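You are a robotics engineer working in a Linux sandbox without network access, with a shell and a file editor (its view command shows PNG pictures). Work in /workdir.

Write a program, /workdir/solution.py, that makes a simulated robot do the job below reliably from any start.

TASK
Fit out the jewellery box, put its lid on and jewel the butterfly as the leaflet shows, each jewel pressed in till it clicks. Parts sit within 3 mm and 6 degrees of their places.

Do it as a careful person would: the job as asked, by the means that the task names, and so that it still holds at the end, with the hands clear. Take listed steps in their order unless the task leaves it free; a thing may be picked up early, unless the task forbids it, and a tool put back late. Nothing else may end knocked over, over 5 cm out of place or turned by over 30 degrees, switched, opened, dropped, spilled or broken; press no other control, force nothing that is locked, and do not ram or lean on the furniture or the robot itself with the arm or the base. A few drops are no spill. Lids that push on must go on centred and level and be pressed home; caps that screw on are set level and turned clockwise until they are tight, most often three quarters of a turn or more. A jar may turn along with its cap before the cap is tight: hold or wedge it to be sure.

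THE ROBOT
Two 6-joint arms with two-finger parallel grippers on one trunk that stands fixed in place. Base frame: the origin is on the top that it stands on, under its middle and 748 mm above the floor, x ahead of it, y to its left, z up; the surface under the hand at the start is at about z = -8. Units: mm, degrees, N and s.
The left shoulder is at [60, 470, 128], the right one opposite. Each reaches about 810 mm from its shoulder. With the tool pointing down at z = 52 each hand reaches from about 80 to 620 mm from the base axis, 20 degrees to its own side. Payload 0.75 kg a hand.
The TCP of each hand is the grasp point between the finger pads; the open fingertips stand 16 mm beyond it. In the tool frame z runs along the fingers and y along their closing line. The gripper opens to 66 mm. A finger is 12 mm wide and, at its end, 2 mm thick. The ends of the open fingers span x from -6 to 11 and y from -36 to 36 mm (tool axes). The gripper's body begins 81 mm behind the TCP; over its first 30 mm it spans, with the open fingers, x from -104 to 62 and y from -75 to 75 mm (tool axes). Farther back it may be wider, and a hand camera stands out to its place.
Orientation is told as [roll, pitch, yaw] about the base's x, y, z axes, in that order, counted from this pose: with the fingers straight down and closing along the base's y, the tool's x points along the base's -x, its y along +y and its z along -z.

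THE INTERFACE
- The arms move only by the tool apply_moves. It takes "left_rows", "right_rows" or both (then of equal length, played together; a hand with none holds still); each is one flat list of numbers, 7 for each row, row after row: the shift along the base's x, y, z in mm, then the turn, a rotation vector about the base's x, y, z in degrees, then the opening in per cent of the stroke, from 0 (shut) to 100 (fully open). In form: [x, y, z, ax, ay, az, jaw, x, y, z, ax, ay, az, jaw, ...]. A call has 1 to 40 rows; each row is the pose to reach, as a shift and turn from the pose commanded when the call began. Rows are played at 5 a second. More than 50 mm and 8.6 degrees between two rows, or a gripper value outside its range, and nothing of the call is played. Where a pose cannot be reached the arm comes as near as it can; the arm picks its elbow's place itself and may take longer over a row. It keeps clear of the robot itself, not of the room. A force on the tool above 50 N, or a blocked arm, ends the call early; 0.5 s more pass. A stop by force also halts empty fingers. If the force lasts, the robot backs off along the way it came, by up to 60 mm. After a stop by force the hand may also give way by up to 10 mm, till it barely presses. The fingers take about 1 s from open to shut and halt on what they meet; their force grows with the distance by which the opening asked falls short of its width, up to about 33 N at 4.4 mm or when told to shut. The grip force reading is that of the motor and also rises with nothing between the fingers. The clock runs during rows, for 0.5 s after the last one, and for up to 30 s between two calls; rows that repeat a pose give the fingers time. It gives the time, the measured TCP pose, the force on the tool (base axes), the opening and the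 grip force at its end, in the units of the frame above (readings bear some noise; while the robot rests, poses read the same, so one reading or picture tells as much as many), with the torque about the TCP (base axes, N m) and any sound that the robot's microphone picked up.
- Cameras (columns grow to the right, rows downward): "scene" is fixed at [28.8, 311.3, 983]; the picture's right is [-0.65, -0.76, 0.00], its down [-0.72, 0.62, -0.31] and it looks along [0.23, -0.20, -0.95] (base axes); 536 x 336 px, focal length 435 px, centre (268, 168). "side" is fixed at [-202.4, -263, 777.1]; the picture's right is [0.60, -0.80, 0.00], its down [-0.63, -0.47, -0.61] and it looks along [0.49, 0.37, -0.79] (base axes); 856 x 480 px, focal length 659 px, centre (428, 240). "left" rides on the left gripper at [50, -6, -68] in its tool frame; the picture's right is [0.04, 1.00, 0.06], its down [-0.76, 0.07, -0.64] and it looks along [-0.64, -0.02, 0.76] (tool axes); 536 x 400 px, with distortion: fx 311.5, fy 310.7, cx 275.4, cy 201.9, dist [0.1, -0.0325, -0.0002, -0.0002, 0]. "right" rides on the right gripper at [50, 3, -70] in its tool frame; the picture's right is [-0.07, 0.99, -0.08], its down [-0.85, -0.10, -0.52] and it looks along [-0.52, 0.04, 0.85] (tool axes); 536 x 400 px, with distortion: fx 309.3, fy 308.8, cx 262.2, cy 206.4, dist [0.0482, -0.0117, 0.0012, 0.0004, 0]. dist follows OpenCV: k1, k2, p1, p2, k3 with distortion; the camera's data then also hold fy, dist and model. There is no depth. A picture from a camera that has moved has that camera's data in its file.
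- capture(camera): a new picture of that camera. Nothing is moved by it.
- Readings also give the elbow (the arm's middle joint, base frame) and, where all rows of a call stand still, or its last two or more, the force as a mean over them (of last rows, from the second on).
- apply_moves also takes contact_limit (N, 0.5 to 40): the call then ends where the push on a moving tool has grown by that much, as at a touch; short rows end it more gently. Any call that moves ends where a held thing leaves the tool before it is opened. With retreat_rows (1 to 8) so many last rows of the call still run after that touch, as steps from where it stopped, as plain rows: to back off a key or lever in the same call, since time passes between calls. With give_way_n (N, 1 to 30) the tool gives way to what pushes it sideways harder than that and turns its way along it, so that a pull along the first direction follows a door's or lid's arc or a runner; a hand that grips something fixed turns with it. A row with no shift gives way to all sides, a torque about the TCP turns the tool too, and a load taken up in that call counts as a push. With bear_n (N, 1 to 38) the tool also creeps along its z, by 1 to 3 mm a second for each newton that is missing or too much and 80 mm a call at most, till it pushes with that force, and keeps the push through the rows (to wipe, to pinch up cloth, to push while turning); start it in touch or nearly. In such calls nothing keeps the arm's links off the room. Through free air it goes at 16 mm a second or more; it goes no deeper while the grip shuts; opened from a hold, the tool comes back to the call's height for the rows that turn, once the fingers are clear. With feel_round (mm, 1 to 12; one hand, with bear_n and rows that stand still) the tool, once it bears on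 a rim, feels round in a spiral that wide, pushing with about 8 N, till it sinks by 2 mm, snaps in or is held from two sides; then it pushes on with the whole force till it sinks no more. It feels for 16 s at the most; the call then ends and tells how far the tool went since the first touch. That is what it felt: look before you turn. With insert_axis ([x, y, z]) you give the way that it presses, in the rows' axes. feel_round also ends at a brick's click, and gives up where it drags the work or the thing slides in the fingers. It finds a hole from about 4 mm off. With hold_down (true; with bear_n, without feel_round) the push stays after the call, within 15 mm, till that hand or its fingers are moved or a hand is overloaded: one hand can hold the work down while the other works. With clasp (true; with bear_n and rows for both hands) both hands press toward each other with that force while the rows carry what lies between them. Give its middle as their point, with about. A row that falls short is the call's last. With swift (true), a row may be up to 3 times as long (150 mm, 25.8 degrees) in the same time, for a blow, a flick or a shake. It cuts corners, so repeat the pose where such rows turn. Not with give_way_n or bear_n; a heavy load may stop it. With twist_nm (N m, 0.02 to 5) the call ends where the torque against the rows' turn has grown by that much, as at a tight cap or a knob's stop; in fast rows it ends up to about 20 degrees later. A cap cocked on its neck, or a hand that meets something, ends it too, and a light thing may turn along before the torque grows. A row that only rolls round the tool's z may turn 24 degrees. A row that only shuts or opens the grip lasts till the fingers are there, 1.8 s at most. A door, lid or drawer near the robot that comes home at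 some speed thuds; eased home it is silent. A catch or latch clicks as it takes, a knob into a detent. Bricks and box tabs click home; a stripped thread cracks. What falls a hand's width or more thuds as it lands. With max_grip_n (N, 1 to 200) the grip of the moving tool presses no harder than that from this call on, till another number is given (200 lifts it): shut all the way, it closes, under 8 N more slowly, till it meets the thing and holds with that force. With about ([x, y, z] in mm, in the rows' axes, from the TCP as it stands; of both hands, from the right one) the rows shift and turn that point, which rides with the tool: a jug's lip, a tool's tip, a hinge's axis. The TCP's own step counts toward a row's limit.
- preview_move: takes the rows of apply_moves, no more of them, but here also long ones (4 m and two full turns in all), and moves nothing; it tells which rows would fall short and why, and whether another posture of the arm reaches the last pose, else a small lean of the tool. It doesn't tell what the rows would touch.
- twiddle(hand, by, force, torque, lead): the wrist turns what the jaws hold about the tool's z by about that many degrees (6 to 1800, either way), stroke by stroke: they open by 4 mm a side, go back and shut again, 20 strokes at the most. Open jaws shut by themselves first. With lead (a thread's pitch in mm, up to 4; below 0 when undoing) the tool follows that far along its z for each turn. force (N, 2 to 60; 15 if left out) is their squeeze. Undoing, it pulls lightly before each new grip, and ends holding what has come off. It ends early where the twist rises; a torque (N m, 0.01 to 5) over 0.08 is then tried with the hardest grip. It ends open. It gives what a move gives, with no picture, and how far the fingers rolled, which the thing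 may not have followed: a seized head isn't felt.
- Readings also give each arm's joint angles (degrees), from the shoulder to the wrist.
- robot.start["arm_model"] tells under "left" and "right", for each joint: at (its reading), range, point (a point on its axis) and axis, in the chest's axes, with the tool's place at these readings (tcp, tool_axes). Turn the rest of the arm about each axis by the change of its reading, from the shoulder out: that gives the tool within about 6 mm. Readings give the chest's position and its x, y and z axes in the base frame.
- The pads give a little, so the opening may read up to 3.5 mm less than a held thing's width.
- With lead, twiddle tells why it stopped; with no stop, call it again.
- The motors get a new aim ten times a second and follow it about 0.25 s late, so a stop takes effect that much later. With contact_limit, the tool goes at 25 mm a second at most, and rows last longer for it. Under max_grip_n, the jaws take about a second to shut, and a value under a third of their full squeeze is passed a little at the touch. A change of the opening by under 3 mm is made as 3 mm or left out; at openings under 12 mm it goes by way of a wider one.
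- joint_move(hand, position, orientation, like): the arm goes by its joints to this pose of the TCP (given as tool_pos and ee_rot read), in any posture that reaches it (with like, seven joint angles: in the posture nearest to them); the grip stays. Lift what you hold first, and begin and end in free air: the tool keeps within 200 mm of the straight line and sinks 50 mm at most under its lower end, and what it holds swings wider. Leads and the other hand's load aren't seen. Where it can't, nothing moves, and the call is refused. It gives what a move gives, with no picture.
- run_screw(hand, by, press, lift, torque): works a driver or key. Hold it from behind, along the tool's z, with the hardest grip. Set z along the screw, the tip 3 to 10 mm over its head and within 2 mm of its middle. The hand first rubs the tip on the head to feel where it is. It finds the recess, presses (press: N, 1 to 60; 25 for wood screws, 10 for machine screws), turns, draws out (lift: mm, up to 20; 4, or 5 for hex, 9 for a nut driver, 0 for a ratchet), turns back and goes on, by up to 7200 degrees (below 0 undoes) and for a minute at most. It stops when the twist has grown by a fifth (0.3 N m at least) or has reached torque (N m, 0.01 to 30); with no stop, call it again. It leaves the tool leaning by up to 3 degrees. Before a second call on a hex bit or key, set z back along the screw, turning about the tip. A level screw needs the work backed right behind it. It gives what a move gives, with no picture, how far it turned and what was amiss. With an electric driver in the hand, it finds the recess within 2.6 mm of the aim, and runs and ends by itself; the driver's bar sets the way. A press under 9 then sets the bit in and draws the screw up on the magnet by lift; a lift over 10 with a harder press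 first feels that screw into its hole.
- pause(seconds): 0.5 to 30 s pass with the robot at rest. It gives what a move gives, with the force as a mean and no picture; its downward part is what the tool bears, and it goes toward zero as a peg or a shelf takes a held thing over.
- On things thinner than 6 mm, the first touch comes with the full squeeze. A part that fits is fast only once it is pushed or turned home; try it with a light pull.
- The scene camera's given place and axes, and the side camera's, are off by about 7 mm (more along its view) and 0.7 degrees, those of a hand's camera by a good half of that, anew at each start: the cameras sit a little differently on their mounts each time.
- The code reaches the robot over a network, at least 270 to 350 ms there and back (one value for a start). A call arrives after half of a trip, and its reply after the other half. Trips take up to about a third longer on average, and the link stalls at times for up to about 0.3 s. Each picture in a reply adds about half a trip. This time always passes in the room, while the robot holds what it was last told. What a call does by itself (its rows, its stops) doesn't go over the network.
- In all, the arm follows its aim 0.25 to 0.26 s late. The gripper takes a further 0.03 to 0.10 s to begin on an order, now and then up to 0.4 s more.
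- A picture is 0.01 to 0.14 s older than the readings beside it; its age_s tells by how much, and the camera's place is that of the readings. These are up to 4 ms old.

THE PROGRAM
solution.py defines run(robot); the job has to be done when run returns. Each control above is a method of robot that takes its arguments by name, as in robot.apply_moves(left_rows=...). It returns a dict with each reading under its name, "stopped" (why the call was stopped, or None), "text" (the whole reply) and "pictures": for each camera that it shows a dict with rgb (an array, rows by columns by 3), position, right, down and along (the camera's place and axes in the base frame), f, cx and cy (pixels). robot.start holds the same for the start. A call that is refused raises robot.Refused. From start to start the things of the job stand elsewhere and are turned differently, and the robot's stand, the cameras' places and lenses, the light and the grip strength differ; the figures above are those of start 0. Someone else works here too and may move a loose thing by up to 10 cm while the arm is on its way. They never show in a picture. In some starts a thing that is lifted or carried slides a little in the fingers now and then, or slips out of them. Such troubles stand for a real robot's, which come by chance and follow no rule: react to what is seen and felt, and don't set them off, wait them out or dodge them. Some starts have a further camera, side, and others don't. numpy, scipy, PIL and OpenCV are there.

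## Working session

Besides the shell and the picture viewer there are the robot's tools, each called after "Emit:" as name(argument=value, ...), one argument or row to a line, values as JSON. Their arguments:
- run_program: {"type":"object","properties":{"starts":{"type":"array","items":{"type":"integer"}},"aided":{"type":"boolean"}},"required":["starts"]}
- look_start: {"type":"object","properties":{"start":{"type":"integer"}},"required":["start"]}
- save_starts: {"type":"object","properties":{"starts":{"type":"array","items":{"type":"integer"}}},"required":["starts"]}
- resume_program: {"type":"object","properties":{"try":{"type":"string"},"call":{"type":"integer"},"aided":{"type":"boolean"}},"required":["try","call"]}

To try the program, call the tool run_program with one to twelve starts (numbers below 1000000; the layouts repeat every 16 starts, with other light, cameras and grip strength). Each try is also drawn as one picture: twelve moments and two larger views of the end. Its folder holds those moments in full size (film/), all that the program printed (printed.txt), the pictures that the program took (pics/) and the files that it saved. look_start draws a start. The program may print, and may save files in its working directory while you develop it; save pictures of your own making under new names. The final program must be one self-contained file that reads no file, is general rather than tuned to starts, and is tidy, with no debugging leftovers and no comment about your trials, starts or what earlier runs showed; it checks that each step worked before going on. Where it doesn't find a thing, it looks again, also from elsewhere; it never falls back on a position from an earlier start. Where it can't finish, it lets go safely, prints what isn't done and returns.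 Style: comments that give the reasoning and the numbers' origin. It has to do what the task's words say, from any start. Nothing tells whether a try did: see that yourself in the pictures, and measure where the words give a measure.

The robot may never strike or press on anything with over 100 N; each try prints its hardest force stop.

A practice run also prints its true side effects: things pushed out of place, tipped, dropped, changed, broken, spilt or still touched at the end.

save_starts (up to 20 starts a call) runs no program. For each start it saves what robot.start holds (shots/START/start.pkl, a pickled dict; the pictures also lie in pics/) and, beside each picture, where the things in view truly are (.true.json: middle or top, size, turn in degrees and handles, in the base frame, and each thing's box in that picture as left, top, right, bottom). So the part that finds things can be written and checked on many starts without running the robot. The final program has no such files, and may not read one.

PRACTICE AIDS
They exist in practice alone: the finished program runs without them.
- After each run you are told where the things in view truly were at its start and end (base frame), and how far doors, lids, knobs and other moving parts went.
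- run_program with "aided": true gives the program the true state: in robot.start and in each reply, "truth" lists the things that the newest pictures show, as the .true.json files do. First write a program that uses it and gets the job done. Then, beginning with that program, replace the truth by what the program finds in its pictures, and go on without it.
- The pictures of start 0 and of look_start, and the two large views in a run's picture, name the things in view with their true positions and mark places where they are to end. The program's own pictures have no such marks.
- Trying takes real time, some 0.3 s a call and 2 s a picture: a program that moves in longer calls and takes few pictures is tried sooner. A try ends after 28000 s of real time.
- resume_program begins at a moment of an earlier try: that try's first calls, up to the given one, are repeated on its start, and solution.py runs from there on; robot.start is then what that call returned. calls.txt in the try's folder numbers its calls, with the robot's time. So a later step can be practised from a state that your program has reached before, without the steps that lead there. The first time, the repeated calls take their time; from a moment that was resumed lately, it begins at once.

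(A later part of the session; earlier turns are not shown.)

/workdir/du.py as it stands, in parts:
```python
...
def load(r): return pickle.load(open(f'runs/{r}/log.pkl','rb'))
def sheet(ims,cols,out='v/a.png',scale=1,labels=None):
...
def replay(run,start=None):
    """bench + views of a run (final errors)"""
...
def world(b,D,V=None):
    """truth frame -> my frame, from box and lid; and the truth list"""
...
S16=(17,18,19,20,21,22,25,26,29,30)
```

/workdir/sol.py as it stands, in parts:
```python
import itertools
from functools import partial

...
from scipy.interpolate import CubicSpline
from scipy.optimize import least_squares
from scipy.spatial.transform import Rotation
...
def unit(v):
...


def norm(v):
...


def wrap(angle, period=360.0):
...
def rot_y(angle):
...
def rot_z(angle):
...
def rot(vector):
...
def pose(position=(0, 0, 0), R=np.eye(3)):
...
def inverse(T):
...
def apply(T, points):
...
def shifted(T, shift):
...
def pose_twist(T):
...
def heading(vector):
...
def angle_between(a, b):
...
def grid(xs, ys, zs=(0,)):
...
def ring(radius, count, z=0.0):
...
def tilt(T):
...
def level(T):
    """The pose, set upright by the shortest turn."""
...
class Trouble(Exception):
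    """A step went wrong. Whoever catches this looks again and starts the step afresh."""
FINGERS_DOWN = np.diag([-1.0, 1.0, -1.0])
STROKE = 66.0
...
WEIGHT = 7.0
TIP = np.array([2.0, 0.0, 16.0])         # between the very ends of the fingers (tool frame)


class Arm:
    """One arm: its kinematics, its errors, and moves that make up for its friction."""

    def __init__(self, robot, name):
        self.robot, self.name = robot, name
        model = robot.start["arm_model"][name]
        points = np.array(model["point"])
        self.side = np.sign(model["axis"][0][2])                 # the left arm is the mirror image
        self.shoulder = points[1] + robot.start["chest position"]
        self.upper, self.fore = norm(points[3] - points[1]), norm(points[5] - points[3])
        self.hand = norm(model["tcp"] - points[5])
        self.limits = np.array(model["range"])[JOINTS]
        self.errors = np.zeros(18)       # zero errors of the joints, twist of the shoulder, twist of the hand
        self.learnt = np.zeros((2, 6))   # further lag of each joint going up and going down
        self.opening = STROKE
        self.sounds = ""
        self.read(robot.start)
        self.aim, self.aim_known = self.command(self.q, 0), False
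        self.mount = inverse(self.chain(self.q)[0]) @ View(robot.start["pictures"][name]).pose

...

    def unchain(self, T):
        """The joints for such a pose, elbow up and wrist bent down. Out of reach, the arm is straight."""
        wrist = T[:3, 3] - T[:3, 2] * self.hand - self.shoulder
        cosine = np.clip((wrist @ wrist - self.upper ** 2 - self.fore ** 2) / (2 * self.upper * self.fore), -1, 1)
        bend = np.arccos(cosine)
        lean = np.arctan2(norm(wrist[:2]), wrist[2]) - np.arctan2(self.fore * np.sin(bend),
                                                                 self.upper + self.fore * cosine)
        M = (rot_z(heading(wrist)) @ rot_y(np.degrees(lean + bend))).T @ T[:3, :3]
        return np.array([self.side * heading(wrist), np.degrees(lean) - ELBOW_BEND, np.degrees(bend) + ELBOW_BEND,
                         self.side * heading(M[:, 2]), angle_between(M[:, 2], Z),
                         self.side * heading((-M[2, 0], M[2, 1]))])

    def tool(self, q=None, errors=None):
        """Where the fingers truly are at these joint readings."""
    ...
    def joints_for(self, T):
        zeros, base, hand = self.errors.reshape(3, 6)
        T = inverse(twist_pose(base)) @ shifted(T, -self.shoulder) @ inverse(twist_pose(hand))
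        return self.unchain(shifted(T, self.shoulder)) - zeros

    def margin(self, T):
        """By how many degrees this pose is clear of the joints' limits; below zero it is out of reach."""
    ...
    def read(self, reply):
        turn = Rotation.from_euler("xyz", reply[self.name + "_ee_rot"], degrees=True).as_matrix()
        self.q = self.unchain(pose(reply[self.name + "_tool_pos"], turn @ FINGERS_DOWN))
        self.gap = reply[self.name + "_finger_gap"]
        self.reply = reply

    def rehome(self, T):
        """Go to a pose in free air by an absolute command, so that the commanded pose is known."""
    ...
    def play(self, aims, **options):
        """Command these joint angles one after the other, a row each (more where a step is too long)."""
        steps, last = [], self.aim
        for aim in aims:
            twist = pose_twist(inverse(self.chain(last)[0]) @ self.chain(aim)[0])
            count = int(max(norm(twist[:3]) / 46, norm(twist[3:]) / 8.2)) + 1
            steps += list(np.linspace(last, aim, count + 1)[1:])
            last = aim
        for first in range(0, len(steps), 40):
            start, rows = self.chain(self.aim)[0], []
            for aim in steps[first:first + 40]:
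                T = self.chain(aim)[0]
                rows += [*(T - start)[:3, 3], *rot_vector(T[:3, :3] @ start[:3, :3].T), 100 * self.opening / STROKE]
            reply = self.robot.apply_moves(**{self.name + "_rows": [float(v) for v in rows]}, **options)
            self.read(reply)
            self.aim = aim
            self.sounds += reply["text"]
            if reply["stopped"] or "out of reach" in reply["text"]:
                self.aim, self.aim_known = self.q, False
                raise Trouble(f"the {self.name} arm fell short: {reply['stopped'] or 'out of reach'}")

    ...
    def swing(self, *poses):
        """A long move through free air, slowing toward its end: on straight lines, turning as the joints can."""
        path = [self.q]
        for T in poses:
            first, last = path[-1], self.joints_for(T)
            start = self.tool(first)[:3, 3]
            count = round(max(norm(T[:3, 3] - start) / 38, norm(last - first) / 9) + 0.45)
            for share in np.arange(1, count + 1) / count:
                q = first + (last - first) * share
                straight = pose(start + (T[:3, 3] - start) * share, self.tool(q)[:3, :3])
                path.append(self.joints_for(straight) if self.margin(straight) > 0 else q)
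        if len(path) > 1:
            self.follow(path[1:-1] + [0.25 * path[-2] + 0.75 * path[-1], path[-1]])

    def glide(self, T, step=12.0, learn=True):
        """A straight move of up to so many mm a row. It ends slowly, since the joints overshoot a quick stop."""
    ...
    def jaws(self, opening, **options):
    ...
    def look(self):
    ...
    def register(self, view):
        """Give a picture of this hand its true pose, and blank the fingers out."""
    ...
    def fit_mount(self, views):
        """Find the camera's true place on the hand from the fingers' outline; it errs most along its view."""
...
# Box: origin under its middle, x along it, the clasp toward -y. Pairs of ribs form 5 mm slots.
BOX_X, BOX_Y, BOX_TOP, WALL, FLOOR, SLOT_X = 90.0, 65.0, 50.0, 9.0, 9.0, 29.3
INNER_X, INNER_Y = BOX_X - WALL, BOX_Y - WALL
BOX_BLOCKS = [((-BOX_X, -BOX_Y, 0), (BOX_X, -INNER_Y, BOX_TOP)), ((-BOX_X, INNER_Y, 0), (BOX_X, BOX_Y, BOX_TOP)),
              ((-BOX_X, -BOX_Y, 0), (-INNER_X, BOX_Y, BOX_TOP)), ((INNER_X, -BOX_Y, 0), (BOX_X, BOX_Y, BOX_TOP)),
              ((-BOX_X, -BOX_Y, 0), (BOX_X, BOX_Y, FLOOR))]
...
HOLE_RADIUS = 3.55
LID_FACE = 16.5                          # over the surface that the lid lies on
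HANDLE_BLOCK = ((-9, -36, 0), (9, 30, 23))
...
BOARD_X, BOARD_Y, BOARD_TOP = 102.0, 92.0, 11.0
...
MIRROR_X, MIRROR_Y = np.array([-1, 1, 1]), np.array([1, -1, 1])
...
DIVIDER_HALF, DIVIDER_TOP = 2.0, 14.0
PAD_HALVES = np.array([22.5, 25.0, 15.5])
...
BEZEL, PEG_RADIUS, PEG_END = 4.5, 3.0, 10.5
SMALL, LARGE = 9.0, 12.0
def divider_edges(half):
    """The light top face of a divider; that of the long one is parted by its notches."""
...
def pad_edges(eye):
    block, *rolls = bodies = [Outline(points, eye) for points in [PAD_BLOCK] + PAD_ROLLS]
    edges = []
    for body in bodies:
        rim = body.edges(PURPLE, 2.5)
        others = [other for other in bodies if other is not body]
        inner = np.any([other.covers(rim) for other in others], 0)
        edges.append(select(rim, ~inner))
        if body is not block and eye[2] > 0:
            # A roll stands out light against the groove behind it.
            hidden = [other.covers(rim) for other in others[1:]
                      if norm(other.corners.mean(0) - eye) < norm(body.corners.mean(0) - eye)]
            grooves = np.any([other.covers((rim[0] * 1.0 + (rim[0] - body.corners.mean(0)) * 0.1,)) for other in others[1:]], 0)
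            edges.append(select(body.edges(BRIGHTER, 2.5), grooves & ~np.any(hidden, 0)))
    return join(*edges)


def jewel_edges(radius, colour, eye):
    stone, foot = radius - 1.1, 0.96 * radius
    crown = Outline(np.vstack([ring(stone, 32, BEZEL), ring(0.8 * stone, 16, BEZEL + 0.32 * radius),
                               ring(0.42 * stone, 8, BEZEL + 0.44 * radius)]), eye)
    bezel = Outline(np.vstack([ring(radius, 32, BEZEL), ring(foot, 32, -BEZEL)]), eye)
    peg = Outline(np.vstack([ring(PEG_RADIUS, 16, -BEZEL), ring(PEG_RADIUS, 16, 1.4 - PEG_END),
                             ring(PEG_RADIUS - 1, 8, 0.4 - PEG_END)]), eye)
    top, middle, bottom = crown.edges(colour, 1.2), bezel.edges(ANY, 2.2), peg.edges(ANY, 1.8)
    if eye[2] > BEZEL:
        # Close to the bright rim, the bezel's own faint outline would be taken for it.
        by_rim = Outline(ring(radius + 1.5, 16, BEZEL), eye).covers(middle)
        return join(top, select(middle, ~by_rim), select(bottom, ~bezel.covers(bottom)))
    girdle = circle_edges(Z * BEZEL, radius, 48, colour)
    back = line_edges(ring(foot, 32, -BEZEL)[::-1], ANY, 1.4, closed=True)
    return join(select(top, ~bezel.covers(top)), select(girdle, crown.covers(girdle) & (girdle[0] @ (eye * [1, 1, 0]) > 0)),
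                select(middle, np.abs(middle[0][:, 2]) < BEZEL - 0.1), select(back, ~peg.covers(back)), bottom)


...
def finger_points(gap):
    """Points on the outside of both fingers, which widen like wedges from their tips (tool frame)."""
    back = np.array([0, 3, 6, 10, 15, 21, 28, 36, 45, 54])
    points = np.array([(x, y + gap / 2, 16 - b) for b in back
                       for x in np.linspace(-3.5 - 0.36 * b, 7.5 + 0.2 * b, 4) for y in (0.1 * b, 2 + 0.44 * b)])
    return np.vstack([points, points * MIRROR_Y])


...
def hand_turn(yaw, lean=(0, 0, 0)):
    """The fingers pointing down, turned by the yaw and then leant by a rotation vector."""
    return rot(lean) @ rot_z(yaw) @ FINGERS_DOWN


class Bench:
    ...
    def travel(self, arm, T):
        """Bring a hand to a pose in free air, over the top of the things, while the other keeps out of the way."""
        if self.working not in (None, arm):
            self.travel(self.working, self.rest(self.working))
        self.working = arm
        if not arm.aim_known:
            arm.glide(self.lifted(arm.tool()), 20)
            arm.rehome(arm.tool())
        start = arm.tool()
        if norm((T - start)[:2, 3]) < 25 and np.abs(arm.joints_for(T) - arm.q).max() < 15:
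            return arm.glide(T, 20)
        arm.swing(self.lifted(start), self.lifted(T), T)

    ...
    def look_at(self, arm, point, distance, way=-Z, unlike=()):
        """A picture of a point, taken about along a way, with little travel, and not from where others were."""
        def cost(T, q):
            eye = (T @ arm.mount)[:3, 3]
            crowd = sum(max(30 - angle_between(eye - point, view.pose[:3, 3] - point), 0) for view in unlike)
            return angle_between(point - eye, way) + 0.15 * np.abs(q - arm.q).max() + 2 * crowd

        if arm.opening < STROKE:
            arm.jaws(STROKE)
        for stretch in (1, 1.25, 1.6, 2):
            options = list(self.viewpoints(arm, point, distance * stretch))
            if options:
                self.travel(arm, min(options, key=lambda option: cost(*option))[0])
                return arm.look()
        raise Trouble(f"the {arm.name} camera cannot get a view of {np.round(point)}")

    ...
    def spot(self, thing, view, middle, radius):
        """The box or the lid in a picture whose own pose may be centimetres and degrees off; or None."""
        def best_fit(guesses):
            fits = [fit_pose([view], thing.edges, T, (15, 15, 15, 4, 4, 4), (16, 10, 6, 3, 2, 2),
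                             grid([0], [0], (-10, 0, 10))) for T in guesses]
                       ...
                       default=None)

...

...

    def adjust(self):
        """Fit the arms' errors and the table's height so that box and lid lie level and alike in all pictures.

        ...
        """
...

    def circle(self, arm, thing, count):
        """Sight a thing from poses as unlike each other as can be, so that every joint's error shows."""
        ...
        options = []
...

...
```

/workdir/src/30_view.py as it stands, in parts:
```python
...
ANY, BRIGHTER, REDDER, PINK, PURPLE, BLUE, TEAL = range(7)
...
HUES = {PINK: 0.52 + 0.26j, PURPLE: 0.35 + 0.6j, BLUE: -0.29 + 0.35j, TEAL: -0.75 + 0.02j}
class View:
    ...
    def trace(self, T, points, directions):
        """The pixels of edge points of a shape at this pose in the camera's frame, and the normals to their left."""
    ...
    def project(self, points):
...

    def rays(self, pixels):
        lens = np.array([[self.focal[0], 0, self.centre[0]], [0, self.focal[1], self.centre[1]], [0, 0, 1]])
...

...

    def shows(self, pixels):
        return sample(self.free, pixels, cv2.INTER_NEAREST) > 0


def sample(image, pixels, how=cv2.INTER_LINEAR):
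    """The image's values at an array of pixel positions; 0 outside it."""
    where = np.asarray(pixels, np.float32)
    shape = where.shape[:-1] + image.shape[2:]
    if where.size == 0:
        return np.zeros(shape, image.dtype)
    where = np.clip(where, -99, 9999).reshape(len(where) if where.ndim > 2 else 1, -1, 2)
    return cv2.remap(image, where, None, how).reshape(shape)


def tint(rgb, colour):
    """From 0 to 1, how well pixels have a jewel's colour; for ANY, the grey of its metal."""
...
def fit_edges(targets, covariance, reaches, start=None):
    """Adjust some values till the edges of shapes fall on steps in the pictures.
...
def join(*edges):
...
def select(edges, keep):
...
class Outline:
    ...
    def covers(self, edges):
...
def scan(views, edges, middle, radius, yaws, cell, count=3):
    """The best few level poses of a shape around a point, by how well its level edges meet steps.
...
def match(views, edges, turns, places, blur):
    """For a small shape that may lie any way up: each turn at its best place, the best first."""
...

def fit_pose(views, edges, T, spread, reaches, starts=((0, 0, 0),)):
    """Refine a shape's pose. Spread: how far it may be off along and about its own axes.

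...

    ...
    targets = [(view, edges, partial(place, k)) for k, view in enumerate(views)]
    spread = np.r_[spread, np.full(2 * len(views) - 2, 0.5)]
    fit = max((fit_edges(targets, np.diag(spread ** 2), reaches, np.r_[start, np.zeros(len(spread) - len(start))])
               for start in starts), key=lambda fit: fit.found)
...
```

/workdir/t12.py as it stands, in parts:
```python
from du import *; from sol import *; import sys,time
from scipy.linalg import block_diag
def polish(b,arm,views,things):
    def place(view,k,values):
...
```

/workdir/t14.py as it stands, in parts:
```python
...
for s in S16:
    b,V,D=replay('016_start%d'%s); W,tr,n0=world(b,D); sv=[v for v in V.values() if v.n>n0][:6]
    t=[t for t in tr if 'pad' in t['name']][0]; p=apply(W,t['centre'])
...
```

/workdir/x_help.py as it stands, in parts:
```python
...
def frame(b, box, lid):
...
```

View /workdir/v/a.png

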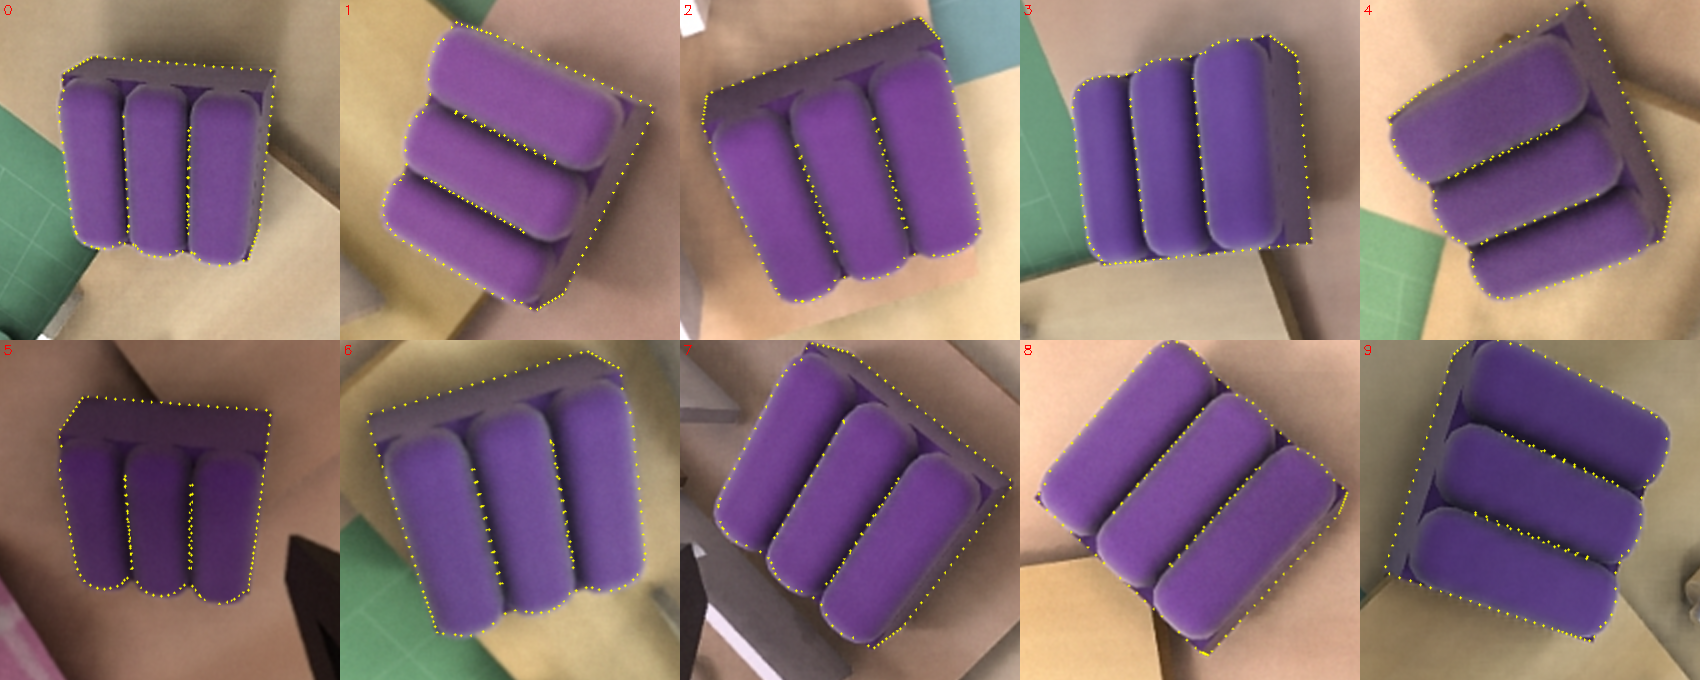

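```bash
cd /workdir && export OMP_NUM_THREADS=1 && cat > t15.py <<'E'
from du import *; from sol import *; import sys,time
ims=[];L=[]
for s in S16:
    b,V,D=replay('016_start%d'%s); W,tr,n0=world(b,D)
    B=b.box.pose@pose(R=rot_z(180*(abs(wrap(heading(b.box.pose[:3,0])-tr[0]['yaw']))>90)))
    for side in (0,180):
        T=B@pose(R=rot_z(side)); P=np.stack(np.broadcast_arrays(np.arange(-45,45,.3)[None],-65.5,np.arange(52,-2,-.3)[:,None]),-1); o=[]
        for v in V.values():
            e=apply(inverse(T),v.pose[:3,3])-(0,-65,25); u=v.project(apply(T,P))
            if e[1]<-.2*norm(e) and v.shows(u[::9,::9]).all() and v.gap>60: o.append((-e[1]/norm(e)**2,v,u,np.degrees(np.arcsin(-e[1]/norm(e)))))
        o.sort(key=lambda x:-x[0])
        for k in range(3):
            if k<len(o): im=sample(o[k][1].rgb,o[k][2],cv2.INTER_CUBIC); ims.append(im*1.7); L.append('%d %s %.0f'%(s,o[k][1].n,o[k][3]))
            else: ims.append(np.zeros((9,9,3))); L.append('')
sheet(ims,6,labels=L,scale=.7)
E
python3 t15.py
```

```text
(no output)
```

View /workdir/v/a.png

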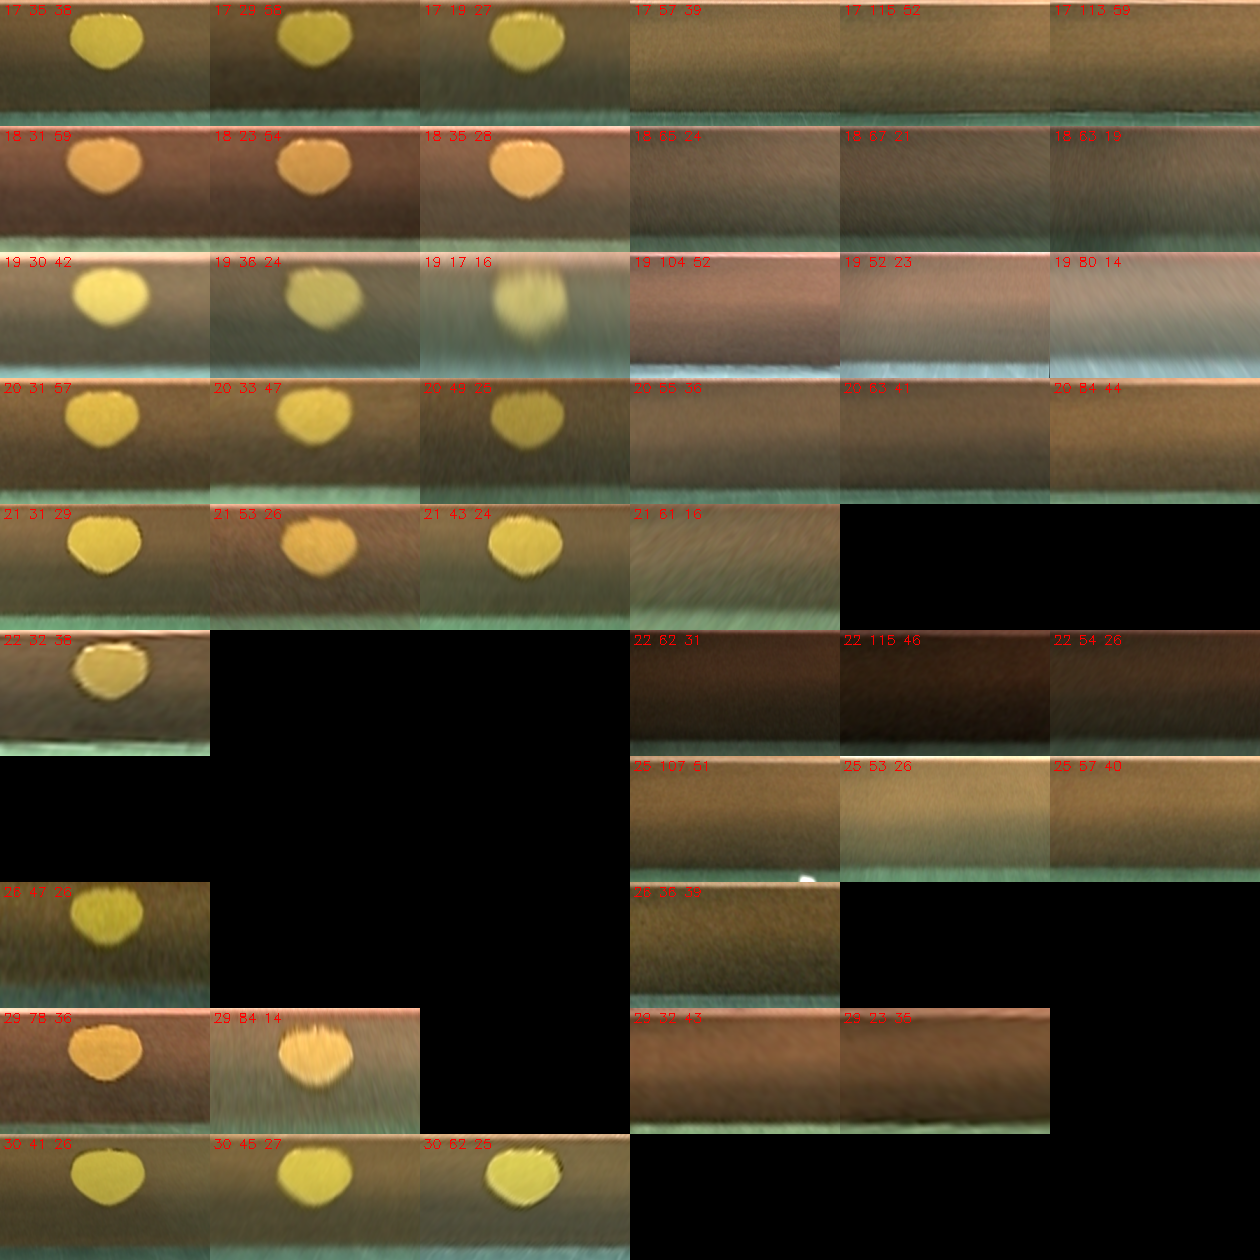

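```bash
cd /workdir && export OMP_NUM_THREADS=1
python3 - <<'E'
s=open('src/10_geometry.py').read().replace('import itertools\n','import copy\nimport itertools\n').replace('from scipy.optimize','from scipy.linalg import block_diag\nfrom scipy.optimize')
open('src/10_geometry.py','w').write(s)

s=open('src/20_arm.py').read()
s=s.replace('''    def unchain(self, T):
        """The joints for such a pose, elbow up and wrist bent down. Out of reach, the arm is straight."""''','''    def unchain(self, T, least_bend=0.0):
        """The joints for such a pose, elbow up and wrist bent down. Out of reach, it comes as near as it can."""''').replace('bend = np.arccos(cosine)','bend = max(np.arccos(cosine), np.radians(least_bend))').replace('self.unchain(shifted(T, self.shoulder)) - zeros','self.unchain(shifted(T, self.shoulder), least_bend=12) - zeros')
s=s.replace('''(tool frame)


class Arm''','''(tool frame)
# The gripper's rails, the bracket on one side of them and the camera on the other.
HAND_POINTS = np.vstack([grid((-35, 35), (-75, -35, 0, 35, 75), (-70,)), grid((-104, -70), (-30, 30), (-81, -140)),
                         grid((40, 70), (-20, 20), (-55,))])


class Arm''')
s=s.replace('''        self.sounds = ""
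''','''        self.load, self.hold = None, None    # the part in the fingers, and its pose in the tool's frame
        self.clicks = 0
''').replace('self.sounds += reply["text"]','self.clicks += sum("snap" in line or "click" in line\n                               for line in reply["text"].splitlines() if "heard" in line)')
s=s.replace('''        self.reply = reply
''','''        self.push = reply[self.name + "_wrist_force"][2]
        self.reply = reply

    def lowest(self, T):
        """The height of the lowest point of the hand, and of what it holds, at this pose."""
        held = [apply(self.hold, self.load.hull)] if self.load else []
        return apply(T, np.vstack([TIP, HAND_POINTS] + held))[:, 2].min()
''')
s=s.replace('''            start = self.tool(first)[:3, 3]
            count = round(max(norm(T[:3, 3] - start) / 38, norm(last - first) / 9) + 0.45)
''','''            start, end = self.tool(first), self.tool(last)
            count = round(max(norm((end - start)[:3, 3]) / 38, norm(last - first) / 9) + 0.45)
''').replace('''                straight = pose(start + (T[:3, 3] - start) * share, self.tool(q)[:3, :3])
''','''                straight = pose((start + (end - start) * share)[:3, 3], self.tool(q)[:3, :3])
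                straight[2, 3] += (1 - share) * self.lowest(start) + share * self.lowest(end) - self.lowest(straight)
''')
open('src/20_arm.py','w').write(s)

s=open('src/30_view.py').read()
a=s.index('    def rays('); b=s.index('    def shows(')
s=s[:a]+s[b:]
s=s.replace('''cv2.INTER_NEAREST) > 0
''','''cv2.INTER_NEAREST) > 0

    def without(self, things):
        """The same view with these things blanked out."""
        view = copy.copy(self)
        view.free = self.free.copy()
        for thing in things:
            outline = cv2.convexHull(self.project(apply(thing.pose, thing.hull)).clip(-9999, 9999).astype(np.int32))
            cv2.fillConvexPoly(view.free, outline, 0)
            cv2.polylines(view.free, [outline], True, 0, 3)
        return view
''',1)
s=s.replace('starts=((0, 0, 0),)):','starts=((0, 0, 0),), axes=np.eye(3)):').replace('along and about its own axes.','along and about these axes of its own frame.')
s=s.replace('''    spread = np.r_[spread, np.full(2 * len(views) - 2, 0.5)]
    fit = max((fit_edges(targets, np.diag(spread ** 2), reaches,''','''    spread = block_diag(block_diag(axes, axes) * spread, 0.5 * np.eye(2 * len(views) - 2))
    fit = max((fit_edges(targets, spread @ spread.T, reaches,''')
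open('src/30_view.py','w').write(s)

s=open('src/40_shapes.py').read().replace('9.0, 9.0, 29.3','9.0, 9.0, 28.7')
a=s.index('        if body is not block and eye[2] > 0:'); b=s.index('def jewel_edges')
s=s[:a]+'''        if body is not block and eye[2] > 0.3 * norm(eye):
            # A roll stands out light against the groove beside it, unless a nearer roll is in the way.
            grooves = (np.abs(rim[0][:, :2]) < (15, 18)).all(1)
            for other in others[1:]:
                if norm(other.corners.mean(0) - eye) < norm(body.corners.mean(0) - eye):
                    grooves &= ~other.covers(rim)
            edges.append(select(body.edges(BRIGHTER, 2.5), grooves))
    return join(*edges)


'''+s[b:]
s=s.replace('block, *rolls = bodies =','bodies =').replace('if body is not block and','if body is not bodies[0] and')
open('src/40_shapes.py','w').write(s)
E
cat > src/45_things.py <<'E'

# ---------------------------------------------------------------------------------------------
# The things on the bench: how each is recognised, gripped and seated.
# ---------------------------------------------------------------------------------------------

COARSE, FINE = (16, 10, 6, 3, 2, 2), (8, 5, 3, 2, 2)       # reaches of a fit, in pixels


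def best_fit(fits, least_share):
    """The fit that explains the most edges, with a fine for those that it misses; None if all are poor."""
    return max((fit for fit in fits if fit.share > least_share and fit.found > 25),
               key=lambda fit: fit.found * (1 - 0.4 / fit.share), default=None)


class Thing:
    """A thing with edges for the camera, and blocks (lowest corner, highest corner) to keep clear of."""

    rounding = 0.0

    def __init__(self, name, edges, blocks):
        self.name, self.edges, self.blocks = name, edges, np.array(blocks, float)
        self.hull = np.vstack([grid(*block.T) for block in self.blocks])
        self.pose = None

    def distances(self, points):
        """How far each point is from each block; below zero it is inside."""
        local = apply(inverse(self.pose), points).reshape(-1, 1, 3)
        out = np.maximum(self.blocks[:, 0] - local, local - self.blocks[:, 1])
        aside = norm(out[..., :2].clip(0)) + out[..., :2].max(2).clip(None, 0) - self.rounding
        out = np.stack([aside, out[..., 2]], -1)
        return norm(out.clip(0)) + out.max(2).clip(None, 0)


class Grasp:
    """The tool's pose in a part's frame: spun about the part's z, and leant about the closing line."""

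    def __init__(self, tip, spin, lean, width, cost=0.0):
        R = rot_z(spin) @ rot_y(lean) @ FINGERS_DOWN
        self.pose, self.lean, self.width, self.cost = pose(tip - R @ TIP, R), lean, width, cost


class Part(Thing):
    """A thing that has to be brought to its seat, a pose in the frame of its host."""

    host = seat = None
    done = False
    symmetry = (0, 180)          # turns about its z that make no difference
    look_from = 160.0
    most_lean = 30               # of the fingers, while they seat it
    entry = 43.0                 # this far over its seat it is just clear of its host
    drop = 0.0                   # it is let go this far over its seat
    in_hand = (1.5, 0.3, 0.7, 1, 3, 1)       # how far it may be off in the fingers, along and about the tool's axes

    def homes(self):
        return [self.host.pose @ self.seat @ pose(R=rot_z(yaw)) for yaw in self.symmetry]

    def off_home(self):
        """Shift and turn from its seat."""
        return min((pose_twist(inverse(home) @ self.pose) for home in self.homes()), key=lambda off: norm(off[3:]))

    def turns_left(self, tilt):
        """How many more times it has to be turned over if it is let go at this tilt."""
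        return 0 if tilt < 1 else np.inf


class Divider(Part):
    look_from = 175.0

    def __init__(self, name, half):
        edges = divider_edges(half)
        super().__init__(name, lambda eye: edges, [np.outer((-1, 1), (half, DIVIDER_HALF, DIVIDER_TOP))])
        self.half = half

    def grasps(self):
        # Clear of the notches; 10 mm deep leaves the fingertips above the clips and the jewels.
        places = (0, 14, -14, 46, -46) if self.half > 70 else (16, -16, 28, -28)
        return [Grasp((x, 0, DIVIDER_TOP - 10), spin, lean, 2 * DIVIDER_HALF, 0.25 * abs(x))
                for x in places for spin in (0, 180) for lean in range(-30, 31, 10)]

    def recognise(self, views):
        starts = [(x, y, 0, 0, pitch) for x, y, pitch in np.vstack([(0, 0, 0), 7 * np.eye(3), -7 * np.eye(3)])]
        return best_fit([fit_pose(views, self.edges, self.pose, (6, 6, 2, 0.1, 5, 4), COARSE, starts)], 0.8)


class Pad(Part):
    drop = 8.0                   # there is no room for the fingers beside it in its cell
    most_lean = 20

    def __init__(self):
        super().__init__("ring pad", pad_edges, [(-PAD_HALVES, PAD_HALVES)])

    def grasps(self):
        found = []
        for spin, lean in itertools.product(range(0, 360, 90), range(-180, 180, 10)):
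            up = (rot_z(spin) @ rot_y(lean))[:, 2]
            surface = 1 / np.abs(up / PAD_HALVES).max()
            found.append(Grasp(up * (surface - 12), spin, lean, 2 * PAD_HALVES[0 if spin % 180 else 1]))
        return found

    def turns_left(self, tilt):
        return tilt / 40 if tilt < 30 else 1 + abs(tilt - 90) / 40 if tilt < 115 else np.inf

    def recognise(self, views):
        places = grid(*[np.arange(-12.5, 13, 2.5)] * 2, (-11, -5, 0, 5, 11)) + self.pose[:3, 3]
        guesses = []
        for face, count in ((np.eye(3), 4), (rot_y(90), 3), (rot(X * 90), 3), (rot_y(180), 2)):
            guesses += match(views, pad_edges, [rot_z(yaw) @ face for yaw in range(0, 360, 11)], places, 1.5)[:count]
        return best_fit([fit_pose(views, pad_edges, T, (4, 4, 4, 10, 10, 10), COARSE) for T in guesses], 0.55)


class Lid(Part):
    symmetry = (0,)
    look_from = 220.0
    most_lean = 20
    entry = 10.0
    in_hand = (2, 1, 2, 2, 3, 2)

    def __init__(self):
        super().__init__("lid", lid_edges, [((-BOX_X, -BOX_Y, -LID_FACE), (BOX_X, BOX_Y, 0)), HANDLE_BLOCK])

    def grasps(self):
        return [Grasp(Z * (4 + abs(lean) / 12), spin, lean, 15) for spin in (90, 270) for lean in range(-20, 21, 10)]

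    def recognise(self, views):
        return best_fit([fit_pose(views, lid_edges, self.pose, (8, 8, 5, 4, 4, 4), (24,) + COARSE)], 0.75)


JEWEL_KINDS = [(SMALL, PINK), (SMALL, TEAL), (SMALL, BLUE), (LARGE, TEAL), (LARGE, PURPLE)]


class Jewel(Part):
    """A jewel, or a spot that may be one. Its kinds are those that it could still turn out to be."""

    symmetry = range(0, 360, 15)
    look_from = 140.0
    most_lean = 10
    entry = 9.0
    in_hand = (1.5, 0.3, 0.3, 0.5, 1, 0.1)

    def __init__(self, kinds, T):
        super().__init__("jewel", None, [((0, 0, -BEZEL), (0, 0, 2 * BEZEL))])
        self.pose = T
        self.narrow_to(kinds)

    def narrow_to(self, kinds):
        self.kinds = kinds
        self.rounding, colour = max(kinds)
        self.edges = partial(jewel_edges, self.rounding, colour)
        self.hull = np.vstack([ring(PEG_RADIUS - 0.5, 16, -PEG_END), ring(0.96 * self.rounding, 24, -BEZEL),
                               ring(self.rounding, 24, BEZEL), ring(self.rounding / 2, 8, BEZEL + self.rounding / 2)])

    def grasps(self):
        # From above the tips stop short of the bezel's foot; from the side they go well past its widest part.
        return [Grasp((rot_z(spin) @ rot_y(lean))[:, 2] * -(1.7 + 2.3 * np.sin(np.radians(lean)) ** 2),
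                      spin, lean, 2 * self.rounding) for spin in self.symmetry for lean in range(-180, 180, 5)]

    def turns_left(self, tilt):
        # Up to 55 degrees it falls onto peg and rim, up to 105 onto its side, and beyond that back onto its crown.
        return 0 if tilt < 1 else 1 + abs(tilt - 35) / 200 if tilt < 52 else 2 + (max(tilt - 95, 0) / 10) ** 2

    def recognise(self, views):
        places = grid(*[np.arange(-10.5, 11, 1.5)] * 2, (-6, -3, 0, 3)) + self.pose[:3, 3]
        fits = []
        for radius, colour in self.kinds:
            edges = partial(jewel_edges, radius, colour)
            # It stands, lies on peg and rim, leans on something, lies on its side or on its crown.
            for slant, loose in ((0, 0), (74 - 3.3 * radius, 3), (68, 5), (93, 2), (180, 0)):
                turns = [rot_z(yaw) @ rot_y(slant) for yaw in range(0, 360, 20 if loose else 360)]
                for T in match(views, edges, turns, places, 0.8)[:2]:
                    fit = fit_pose(views, edges, T, (3, 3, 2, 3 * loose + 0.01, loose + 0.01, 0.01), FINE)
                    fit.kind, fit.worth = (radius, colour), fit.share * true_colours(views, edges, fit.pose, colour)
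                    fits.append(fit)
        fit = max(fits, key=lambda fit: fit.worth)
        if fit.worth < 0.5 or fit.share < 0.65:
            return None
        self.narrow_to([kind for kind in self.kinds
                        if kind == fit.kind or (tilt(fit.pose) > 150 and kind[0] == fit.kind[0])])
        return fit


def true_colours(views, edges, T, colour):
    """For a jewel at this pose: the share of its edges that have the stone's colour, or none, just inside them."""
    right = [False]
    for view in views:
        seen = inverse(view.pose) @ T
        points, directions, signs = edges(inverse(seen)[:3, 3])
        pixels, normals = view.trace(seen, points, directions)
        pixels += normals * np.where(signs == ANY, 2.0, 1.2)[:, None] * view.focal[0] / seen[2, 3]
        tints = {hue: tint(sample(view.rgb, pixels), hue) for hue in HUES}
        most = np.max(list(tints.values()), 0)
        right += list(np.where(signs == ANY, most < 0.35, tints[colour] >= most.clip(0.22))[view.shows(pixels)])
    return np.mean(right)
E
cat > src/50_bench.py <<'E'

# ---------------------------------------------------------------------------------------------
# The bench: how the hands get about without touching anything, and how they are calibrated.
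# ---------------------------------------------------------------------------------------------

CRUISE = 105.0           # of the lowest point of hand and load over the table; the lidded box is 82 mm high
TRUNK_RADIUS = 60.0


def finger_points(gap):
    """Points on the outside of both fingers, which widen like wedges from their tips (tool frame)."""
    points = WEDGE + Y * gap / 2
    return np.vstack([points, points * MIRROR_Y])


WEDGE = np.array([(x, y, TIP[2] - back) for back in (0, 3, 6, 10, 15, 21, 28, 36, 45, 54)
                  for x in np.linspace(-3.5 - 0.36 * back, 7.5 + 0.2 * back, 4) for y in (0.1 * back, 2 + 0.44 * back)])


def hand_turn(yaw, lean=(0, 0, 0)):
    """The fingers pointing down, turned by the yaw and then leant by a rotation vector."""
    return rot(lean) @ rot_z(yaw) @ FINGERS_DOWN


class Bench:
    """The arms and the things, with the ways to look at those and to calibrate on them."""

    def __init__(self, robot):
        self.robot = robot
        self.left, self.right = self.arms = Arm(robot, "left"), Arm(robot, "right")
        self.working = None
        self.table = -5.0
        self.box, self.lid, self.pad = Thing("box", box_edges, BOX_BLOCKS), Lid(), Pad()
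        self.board = Thing("board", board_edges, [((-BOARD_X, -BOARD_Y, 0), (BOARD_X, BOARD_Y, BOARD_TOP))])
        self.dividers = [Divider("long divider", 80.5), Divider("short divider", 55.5), Divider("short divider", 55.5)]
        self.jewels = []
        self.sightings = []

    def parts(self):
        return [part for part in (*self.dividers, self.pad, self.lid, *self.jewels) if part.pose is not None]

    def placed(self, but=None):
        """The things that are known to lie about."""
        things = [thing for thing in (self.box, self.board) if thing.pose is not None] + self.parts()
        return [thing for thing in things if thing not in (but, self.left.load, self.right.load)]

    def gaps(self, points, but=None):
        """How near these points come to the trunk, to the leaflet and to each block of the things close by."""
        # The leaflet stands behind the kit and leans back; the wall here is a safe stand-in for it.
        behind = max([420] + [apply(thing.pose, thing.hull)[:, 0].max() + 15 for thing in self.placed()])
        gaps = [norm(points[:, :2]).min() - TRUNK_RADIUS, behind + (points @ (-1, 0, 0.5)).min() - 0.5 * self.table]
        for thing in self.placed(but):
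            if norm(points - thing.pose[:3, 3]).min() < norm(thing.hull).max() + 60:
                gaps += list(thing.distances(points).min(0))
        return np.array(gaps)

    def hand_gaps(self, T, opening, but=None):
        """The same for a hand, and the table. The coarse points of its body count as 8 mm nearer."""
        fingers, body = apply(T, finger_points(opening)), apply(T, HAND_POINTS)
        return np.r_[self.gaps(fingers, but), fingers[:, 2].min() - self.table + 2,
                     self.gaps(body, but) - 8, body[:, 2].min() - self.table - 8]

    def nearer_arm(self, point):
        return min(self.arms, key=lambda arm: norm(arm.shoulder - point))

    def lifted(self, arm, T):
        return shifted(T, Z * max(self.table + CRUISE - arm.lowest(T), 0))

    def park(self):
        if self.working:
            self.travel(self.working, pose((300, 1.15 * self.working.shoulder[1], 230), FINGERS_DOWN))
        self.working = None

    def travel(self, arm, T):
        """Bring a hand to a pose in free air, over the top of the things, while the other keeps out of the way."""
        if self.working is not arm:
            self.park()
        self.working = arm
        if not arm.aim_known:
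            arm.glide(self.lifted(arm, arm.tool()), 20)
            arm.rehome(arm.tool())
        start = arm.tool()
        if norm((T - start)[:2, 3]) < 25 and np.abs(arm.joints_for(T) - arm.q).max() < 15:
            return arm.glide(T, 20)
        arm.swing(self.lifted(arm, start), self.lifted(arm, T), T)

    def viewpoints(self, arm, point, distance, aside=0.0):
        """Poses of a hand in reach, with their joints, from which its camera sees a point above the fingers."""
        sight = apply(arm.mount, unit((aside, -0.22, 1)) * distance)
        leans = np.vstack([(0, 0, 0), ring(14, 6), ring(28, 8)])
        for yaw, lean in itertools.product(range(-180, 180, 20), leans):
            R = hand_turn(yaw, lean)
            T = pose(point - R @ sight, R)
            if arm.lowest(T) > self.table + (CRUISE if arm.load else 0.3 * min(distance, 200)) and arm.margin(T) > 3:
                yield T, arm.joints_for(T)

    def hidden(self, point, T, arm):
        """Whether something stands between a point and the camera of a hand at this pose."""
        way = unit((T @ arm.mount)[:3, 3] - point)
        return self.gaps(point + np.outer(np.arange(24, 100, 3), way)).min() < 2

    def look_at(self, arm, point, distance, way=-Z, unlike=()):
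        """A picture of a point, taken about along a way, with little travel, and not from where others were."""
        def cost(option):
            eye = (option[0] @ arm.mount)[:3, 3]
            crowd = sum(max(28 - angle_between(eye - point, view.pose[:3, 3] - point), 0) for view in unlike)
            return angle_between(point - eye, way) + 0.15 * np.abs(option[1] - arm.q).max() + 2 * crowd

        if arm.opening < STROKE and not arm.load:
            arm.jaws(STROKE)
        for stretch in (1, 1.25, 1.6, 2, 2.5):
            clear = (T for T, _ in sorted(self.viewpoints(arm, point, distance * stretch), key=cost)
                     if self.hand_gaps(T, STROKE).min() > 0.11 * min(distance, 200))
            options = list(itertools.islice(clear, 25))
            if options:
                self.travel(arm, min(options, key=lambda T: self.hidden(point, T, arm)))
                return arm.look()
        raise Trouble(f"the {arm.name} camera cannot get a view of {np.round(point)}")

    def circle(self, arm, point, count):
        """Pictures of a point from poses as unlike each other as can be, so that every joint's error shows."""
        options = []
        for distance, aside in itertools.product(range(220, 500, 50), (0, 0.4, -0.4)):
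            if (distance < 330 and not aside) or len(options) < 60:
                options += [(T, q) for T, q in self.viewpoints(arm, point, distance, aside)
                            if angle_between((T @ arm.mount)[:3, 3] - point, Z) < 54
                            and self.hand_gaps(T, STROKE).min() > 24]
        if not options:
            return
        joints = np.array([q for _, q in options]) * (2, 1.5, 1, 2, 2, 1)
        chosen = [norm(joints - joints.mean(0)).argmin()]
        while len(chosen) < count:
            chosen.append(norm(joints[:, None] - joints[chosen]).min(1).argmax())
        for index in sorted(chosen, key=lambda index: joints[index, 5] * -np.sign(arm.q[5])):
            self.travel(arm, options[index][0])
            yield arm.look()

    def height(self, thing):
        """How high the origin of box or lid is over the table."""
        return 0.0 if thing is self.box else LID_ON_BOX if self.lid.done else LID_FACE

    def spot(self, thing, view, middle, radius):
        """The box or the lid in a picture whose own pose may be centimetres and degrees off; or None."""
        middle = np.r_[middle[:2], self.table + self.height(thing)]
        guesses = scan([view], thing.edges(Z * 1000), middle, radius, range(0, 360 if thing is self.lid else 180, 4), 4)
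        fits = [fit_pose([view], thing.edges, T, (15, 15, 15, 4, 4, 4), COARSE, grid([0], [0], (-10, 0, 10)))
                for _, T in guesses]
        return best_fit([fit for fit in fits if fit.found > 170], 0.8)

    def sight(self, thing, view, middle, radius):
        fit = self.spot(thing, view, middle, radius)
        if fit:
            self.sightings.append((thing, view, inverse(view.pose) @ fit.pose))
            thing.pose = level(fit.pose)
        return fit

ADJUST
    def polish(self, arm, views, things):
        """Refine an arm's errors on the edges of things that stand level, in pictures from all round."""
        def moved(k, values):
            *shift, yaw = values[18 + 4 * k:][:4]
            return things[k].pose @ pose(shift, rot_z(yaw))

        def place(view, k, values):
            return inverse(arm.tool(view.q, arm.errors + values[:18]) @ arm.mount) @ moved(k, values)

        views = [view for view in views if view.arm is arm]
        covariance = block_diag(np.linalg.inv(arm.certainty), *[np.diag([3, 3, 0.4, 2]) ** 2] * len(things))
        fit = fit_edges([(view, thing.edges, partial(place, view, k))
                         for view in views for k, thing in enumerate(things)], covariance, FINE)
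        arm.errors = arm.errors + fit.values[:18]
        for k, thing in enumerate(things):
            thing.pose = moved(k, fit.values)
        for view in views:
            arm.register(view)

    def calibrate(self):
        for arm in self.arms:
            arm.rehome(shifted(arm.tool(), Z * 15))
            views = []
            for opening in (20, 42, STROKE):
                arm.jaws(opening)
                views.append(arm.look())
            arm.fit_mount(views)
        self.working = self.right
        missing = [self.box, self.lid]
        for point in grid((280, 200, 340), (150, 400, 0, 570, 280, -150)):
            if missing:
                view = self.look_at(self.left, point, 380)
                missing = [thing for thing in missing if not self.sight(thing, view, point, 220)]
        if missing:
            raise Trouble(f"the {missing[0].name} is nowhere to be seen")
        for arm, thing, count in ((self.left, self.lid, 6), (self.left, self.box, 8), (self.right, self.box, 10)):
            for view in self.circle(arm, thing.pose[:3, 3] + Z * 30 * (thing is self.box), count):
                self.sight(thing, view, thing.pose[:3, 3], 130)
            if thing is self.box:
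                self.adjust()
E
python3 - <<'E'
old=open('/workdir/sol.py').read(); a=old.index('    def adjust('); b=old.index('    def circle(')
s=open('/workdir/src/50_bench.py').read().replace('ADJUST\n',old[a:b]); open('/workdir/src/50_bench.py','w').write(s)
s=open('/workdir/src/40_shapes.py').read().replace('''LID_FACE = 16.5                          # over the surface that the lid lies on''','''LID_FACE, LID_ON_BOX = 16.5, 60.5        # the face's height when the lid lies on the table, and on the box''')
open('/workdir/src/40_shapes.py','w').write(s)
E
python3 -c "
import pickle;d=pickle.load(open('shots/0/start.pkl','rb'));print(d['arm_model']['left']['range'])"
```

```text
[[-175.0, 175.0], [-104.0, 70.0], [0.0, 0.0], [2.0, 178.0], [-175.0, 175.0], [-105.0, 126.0], [-175.0, 175.0]]
```

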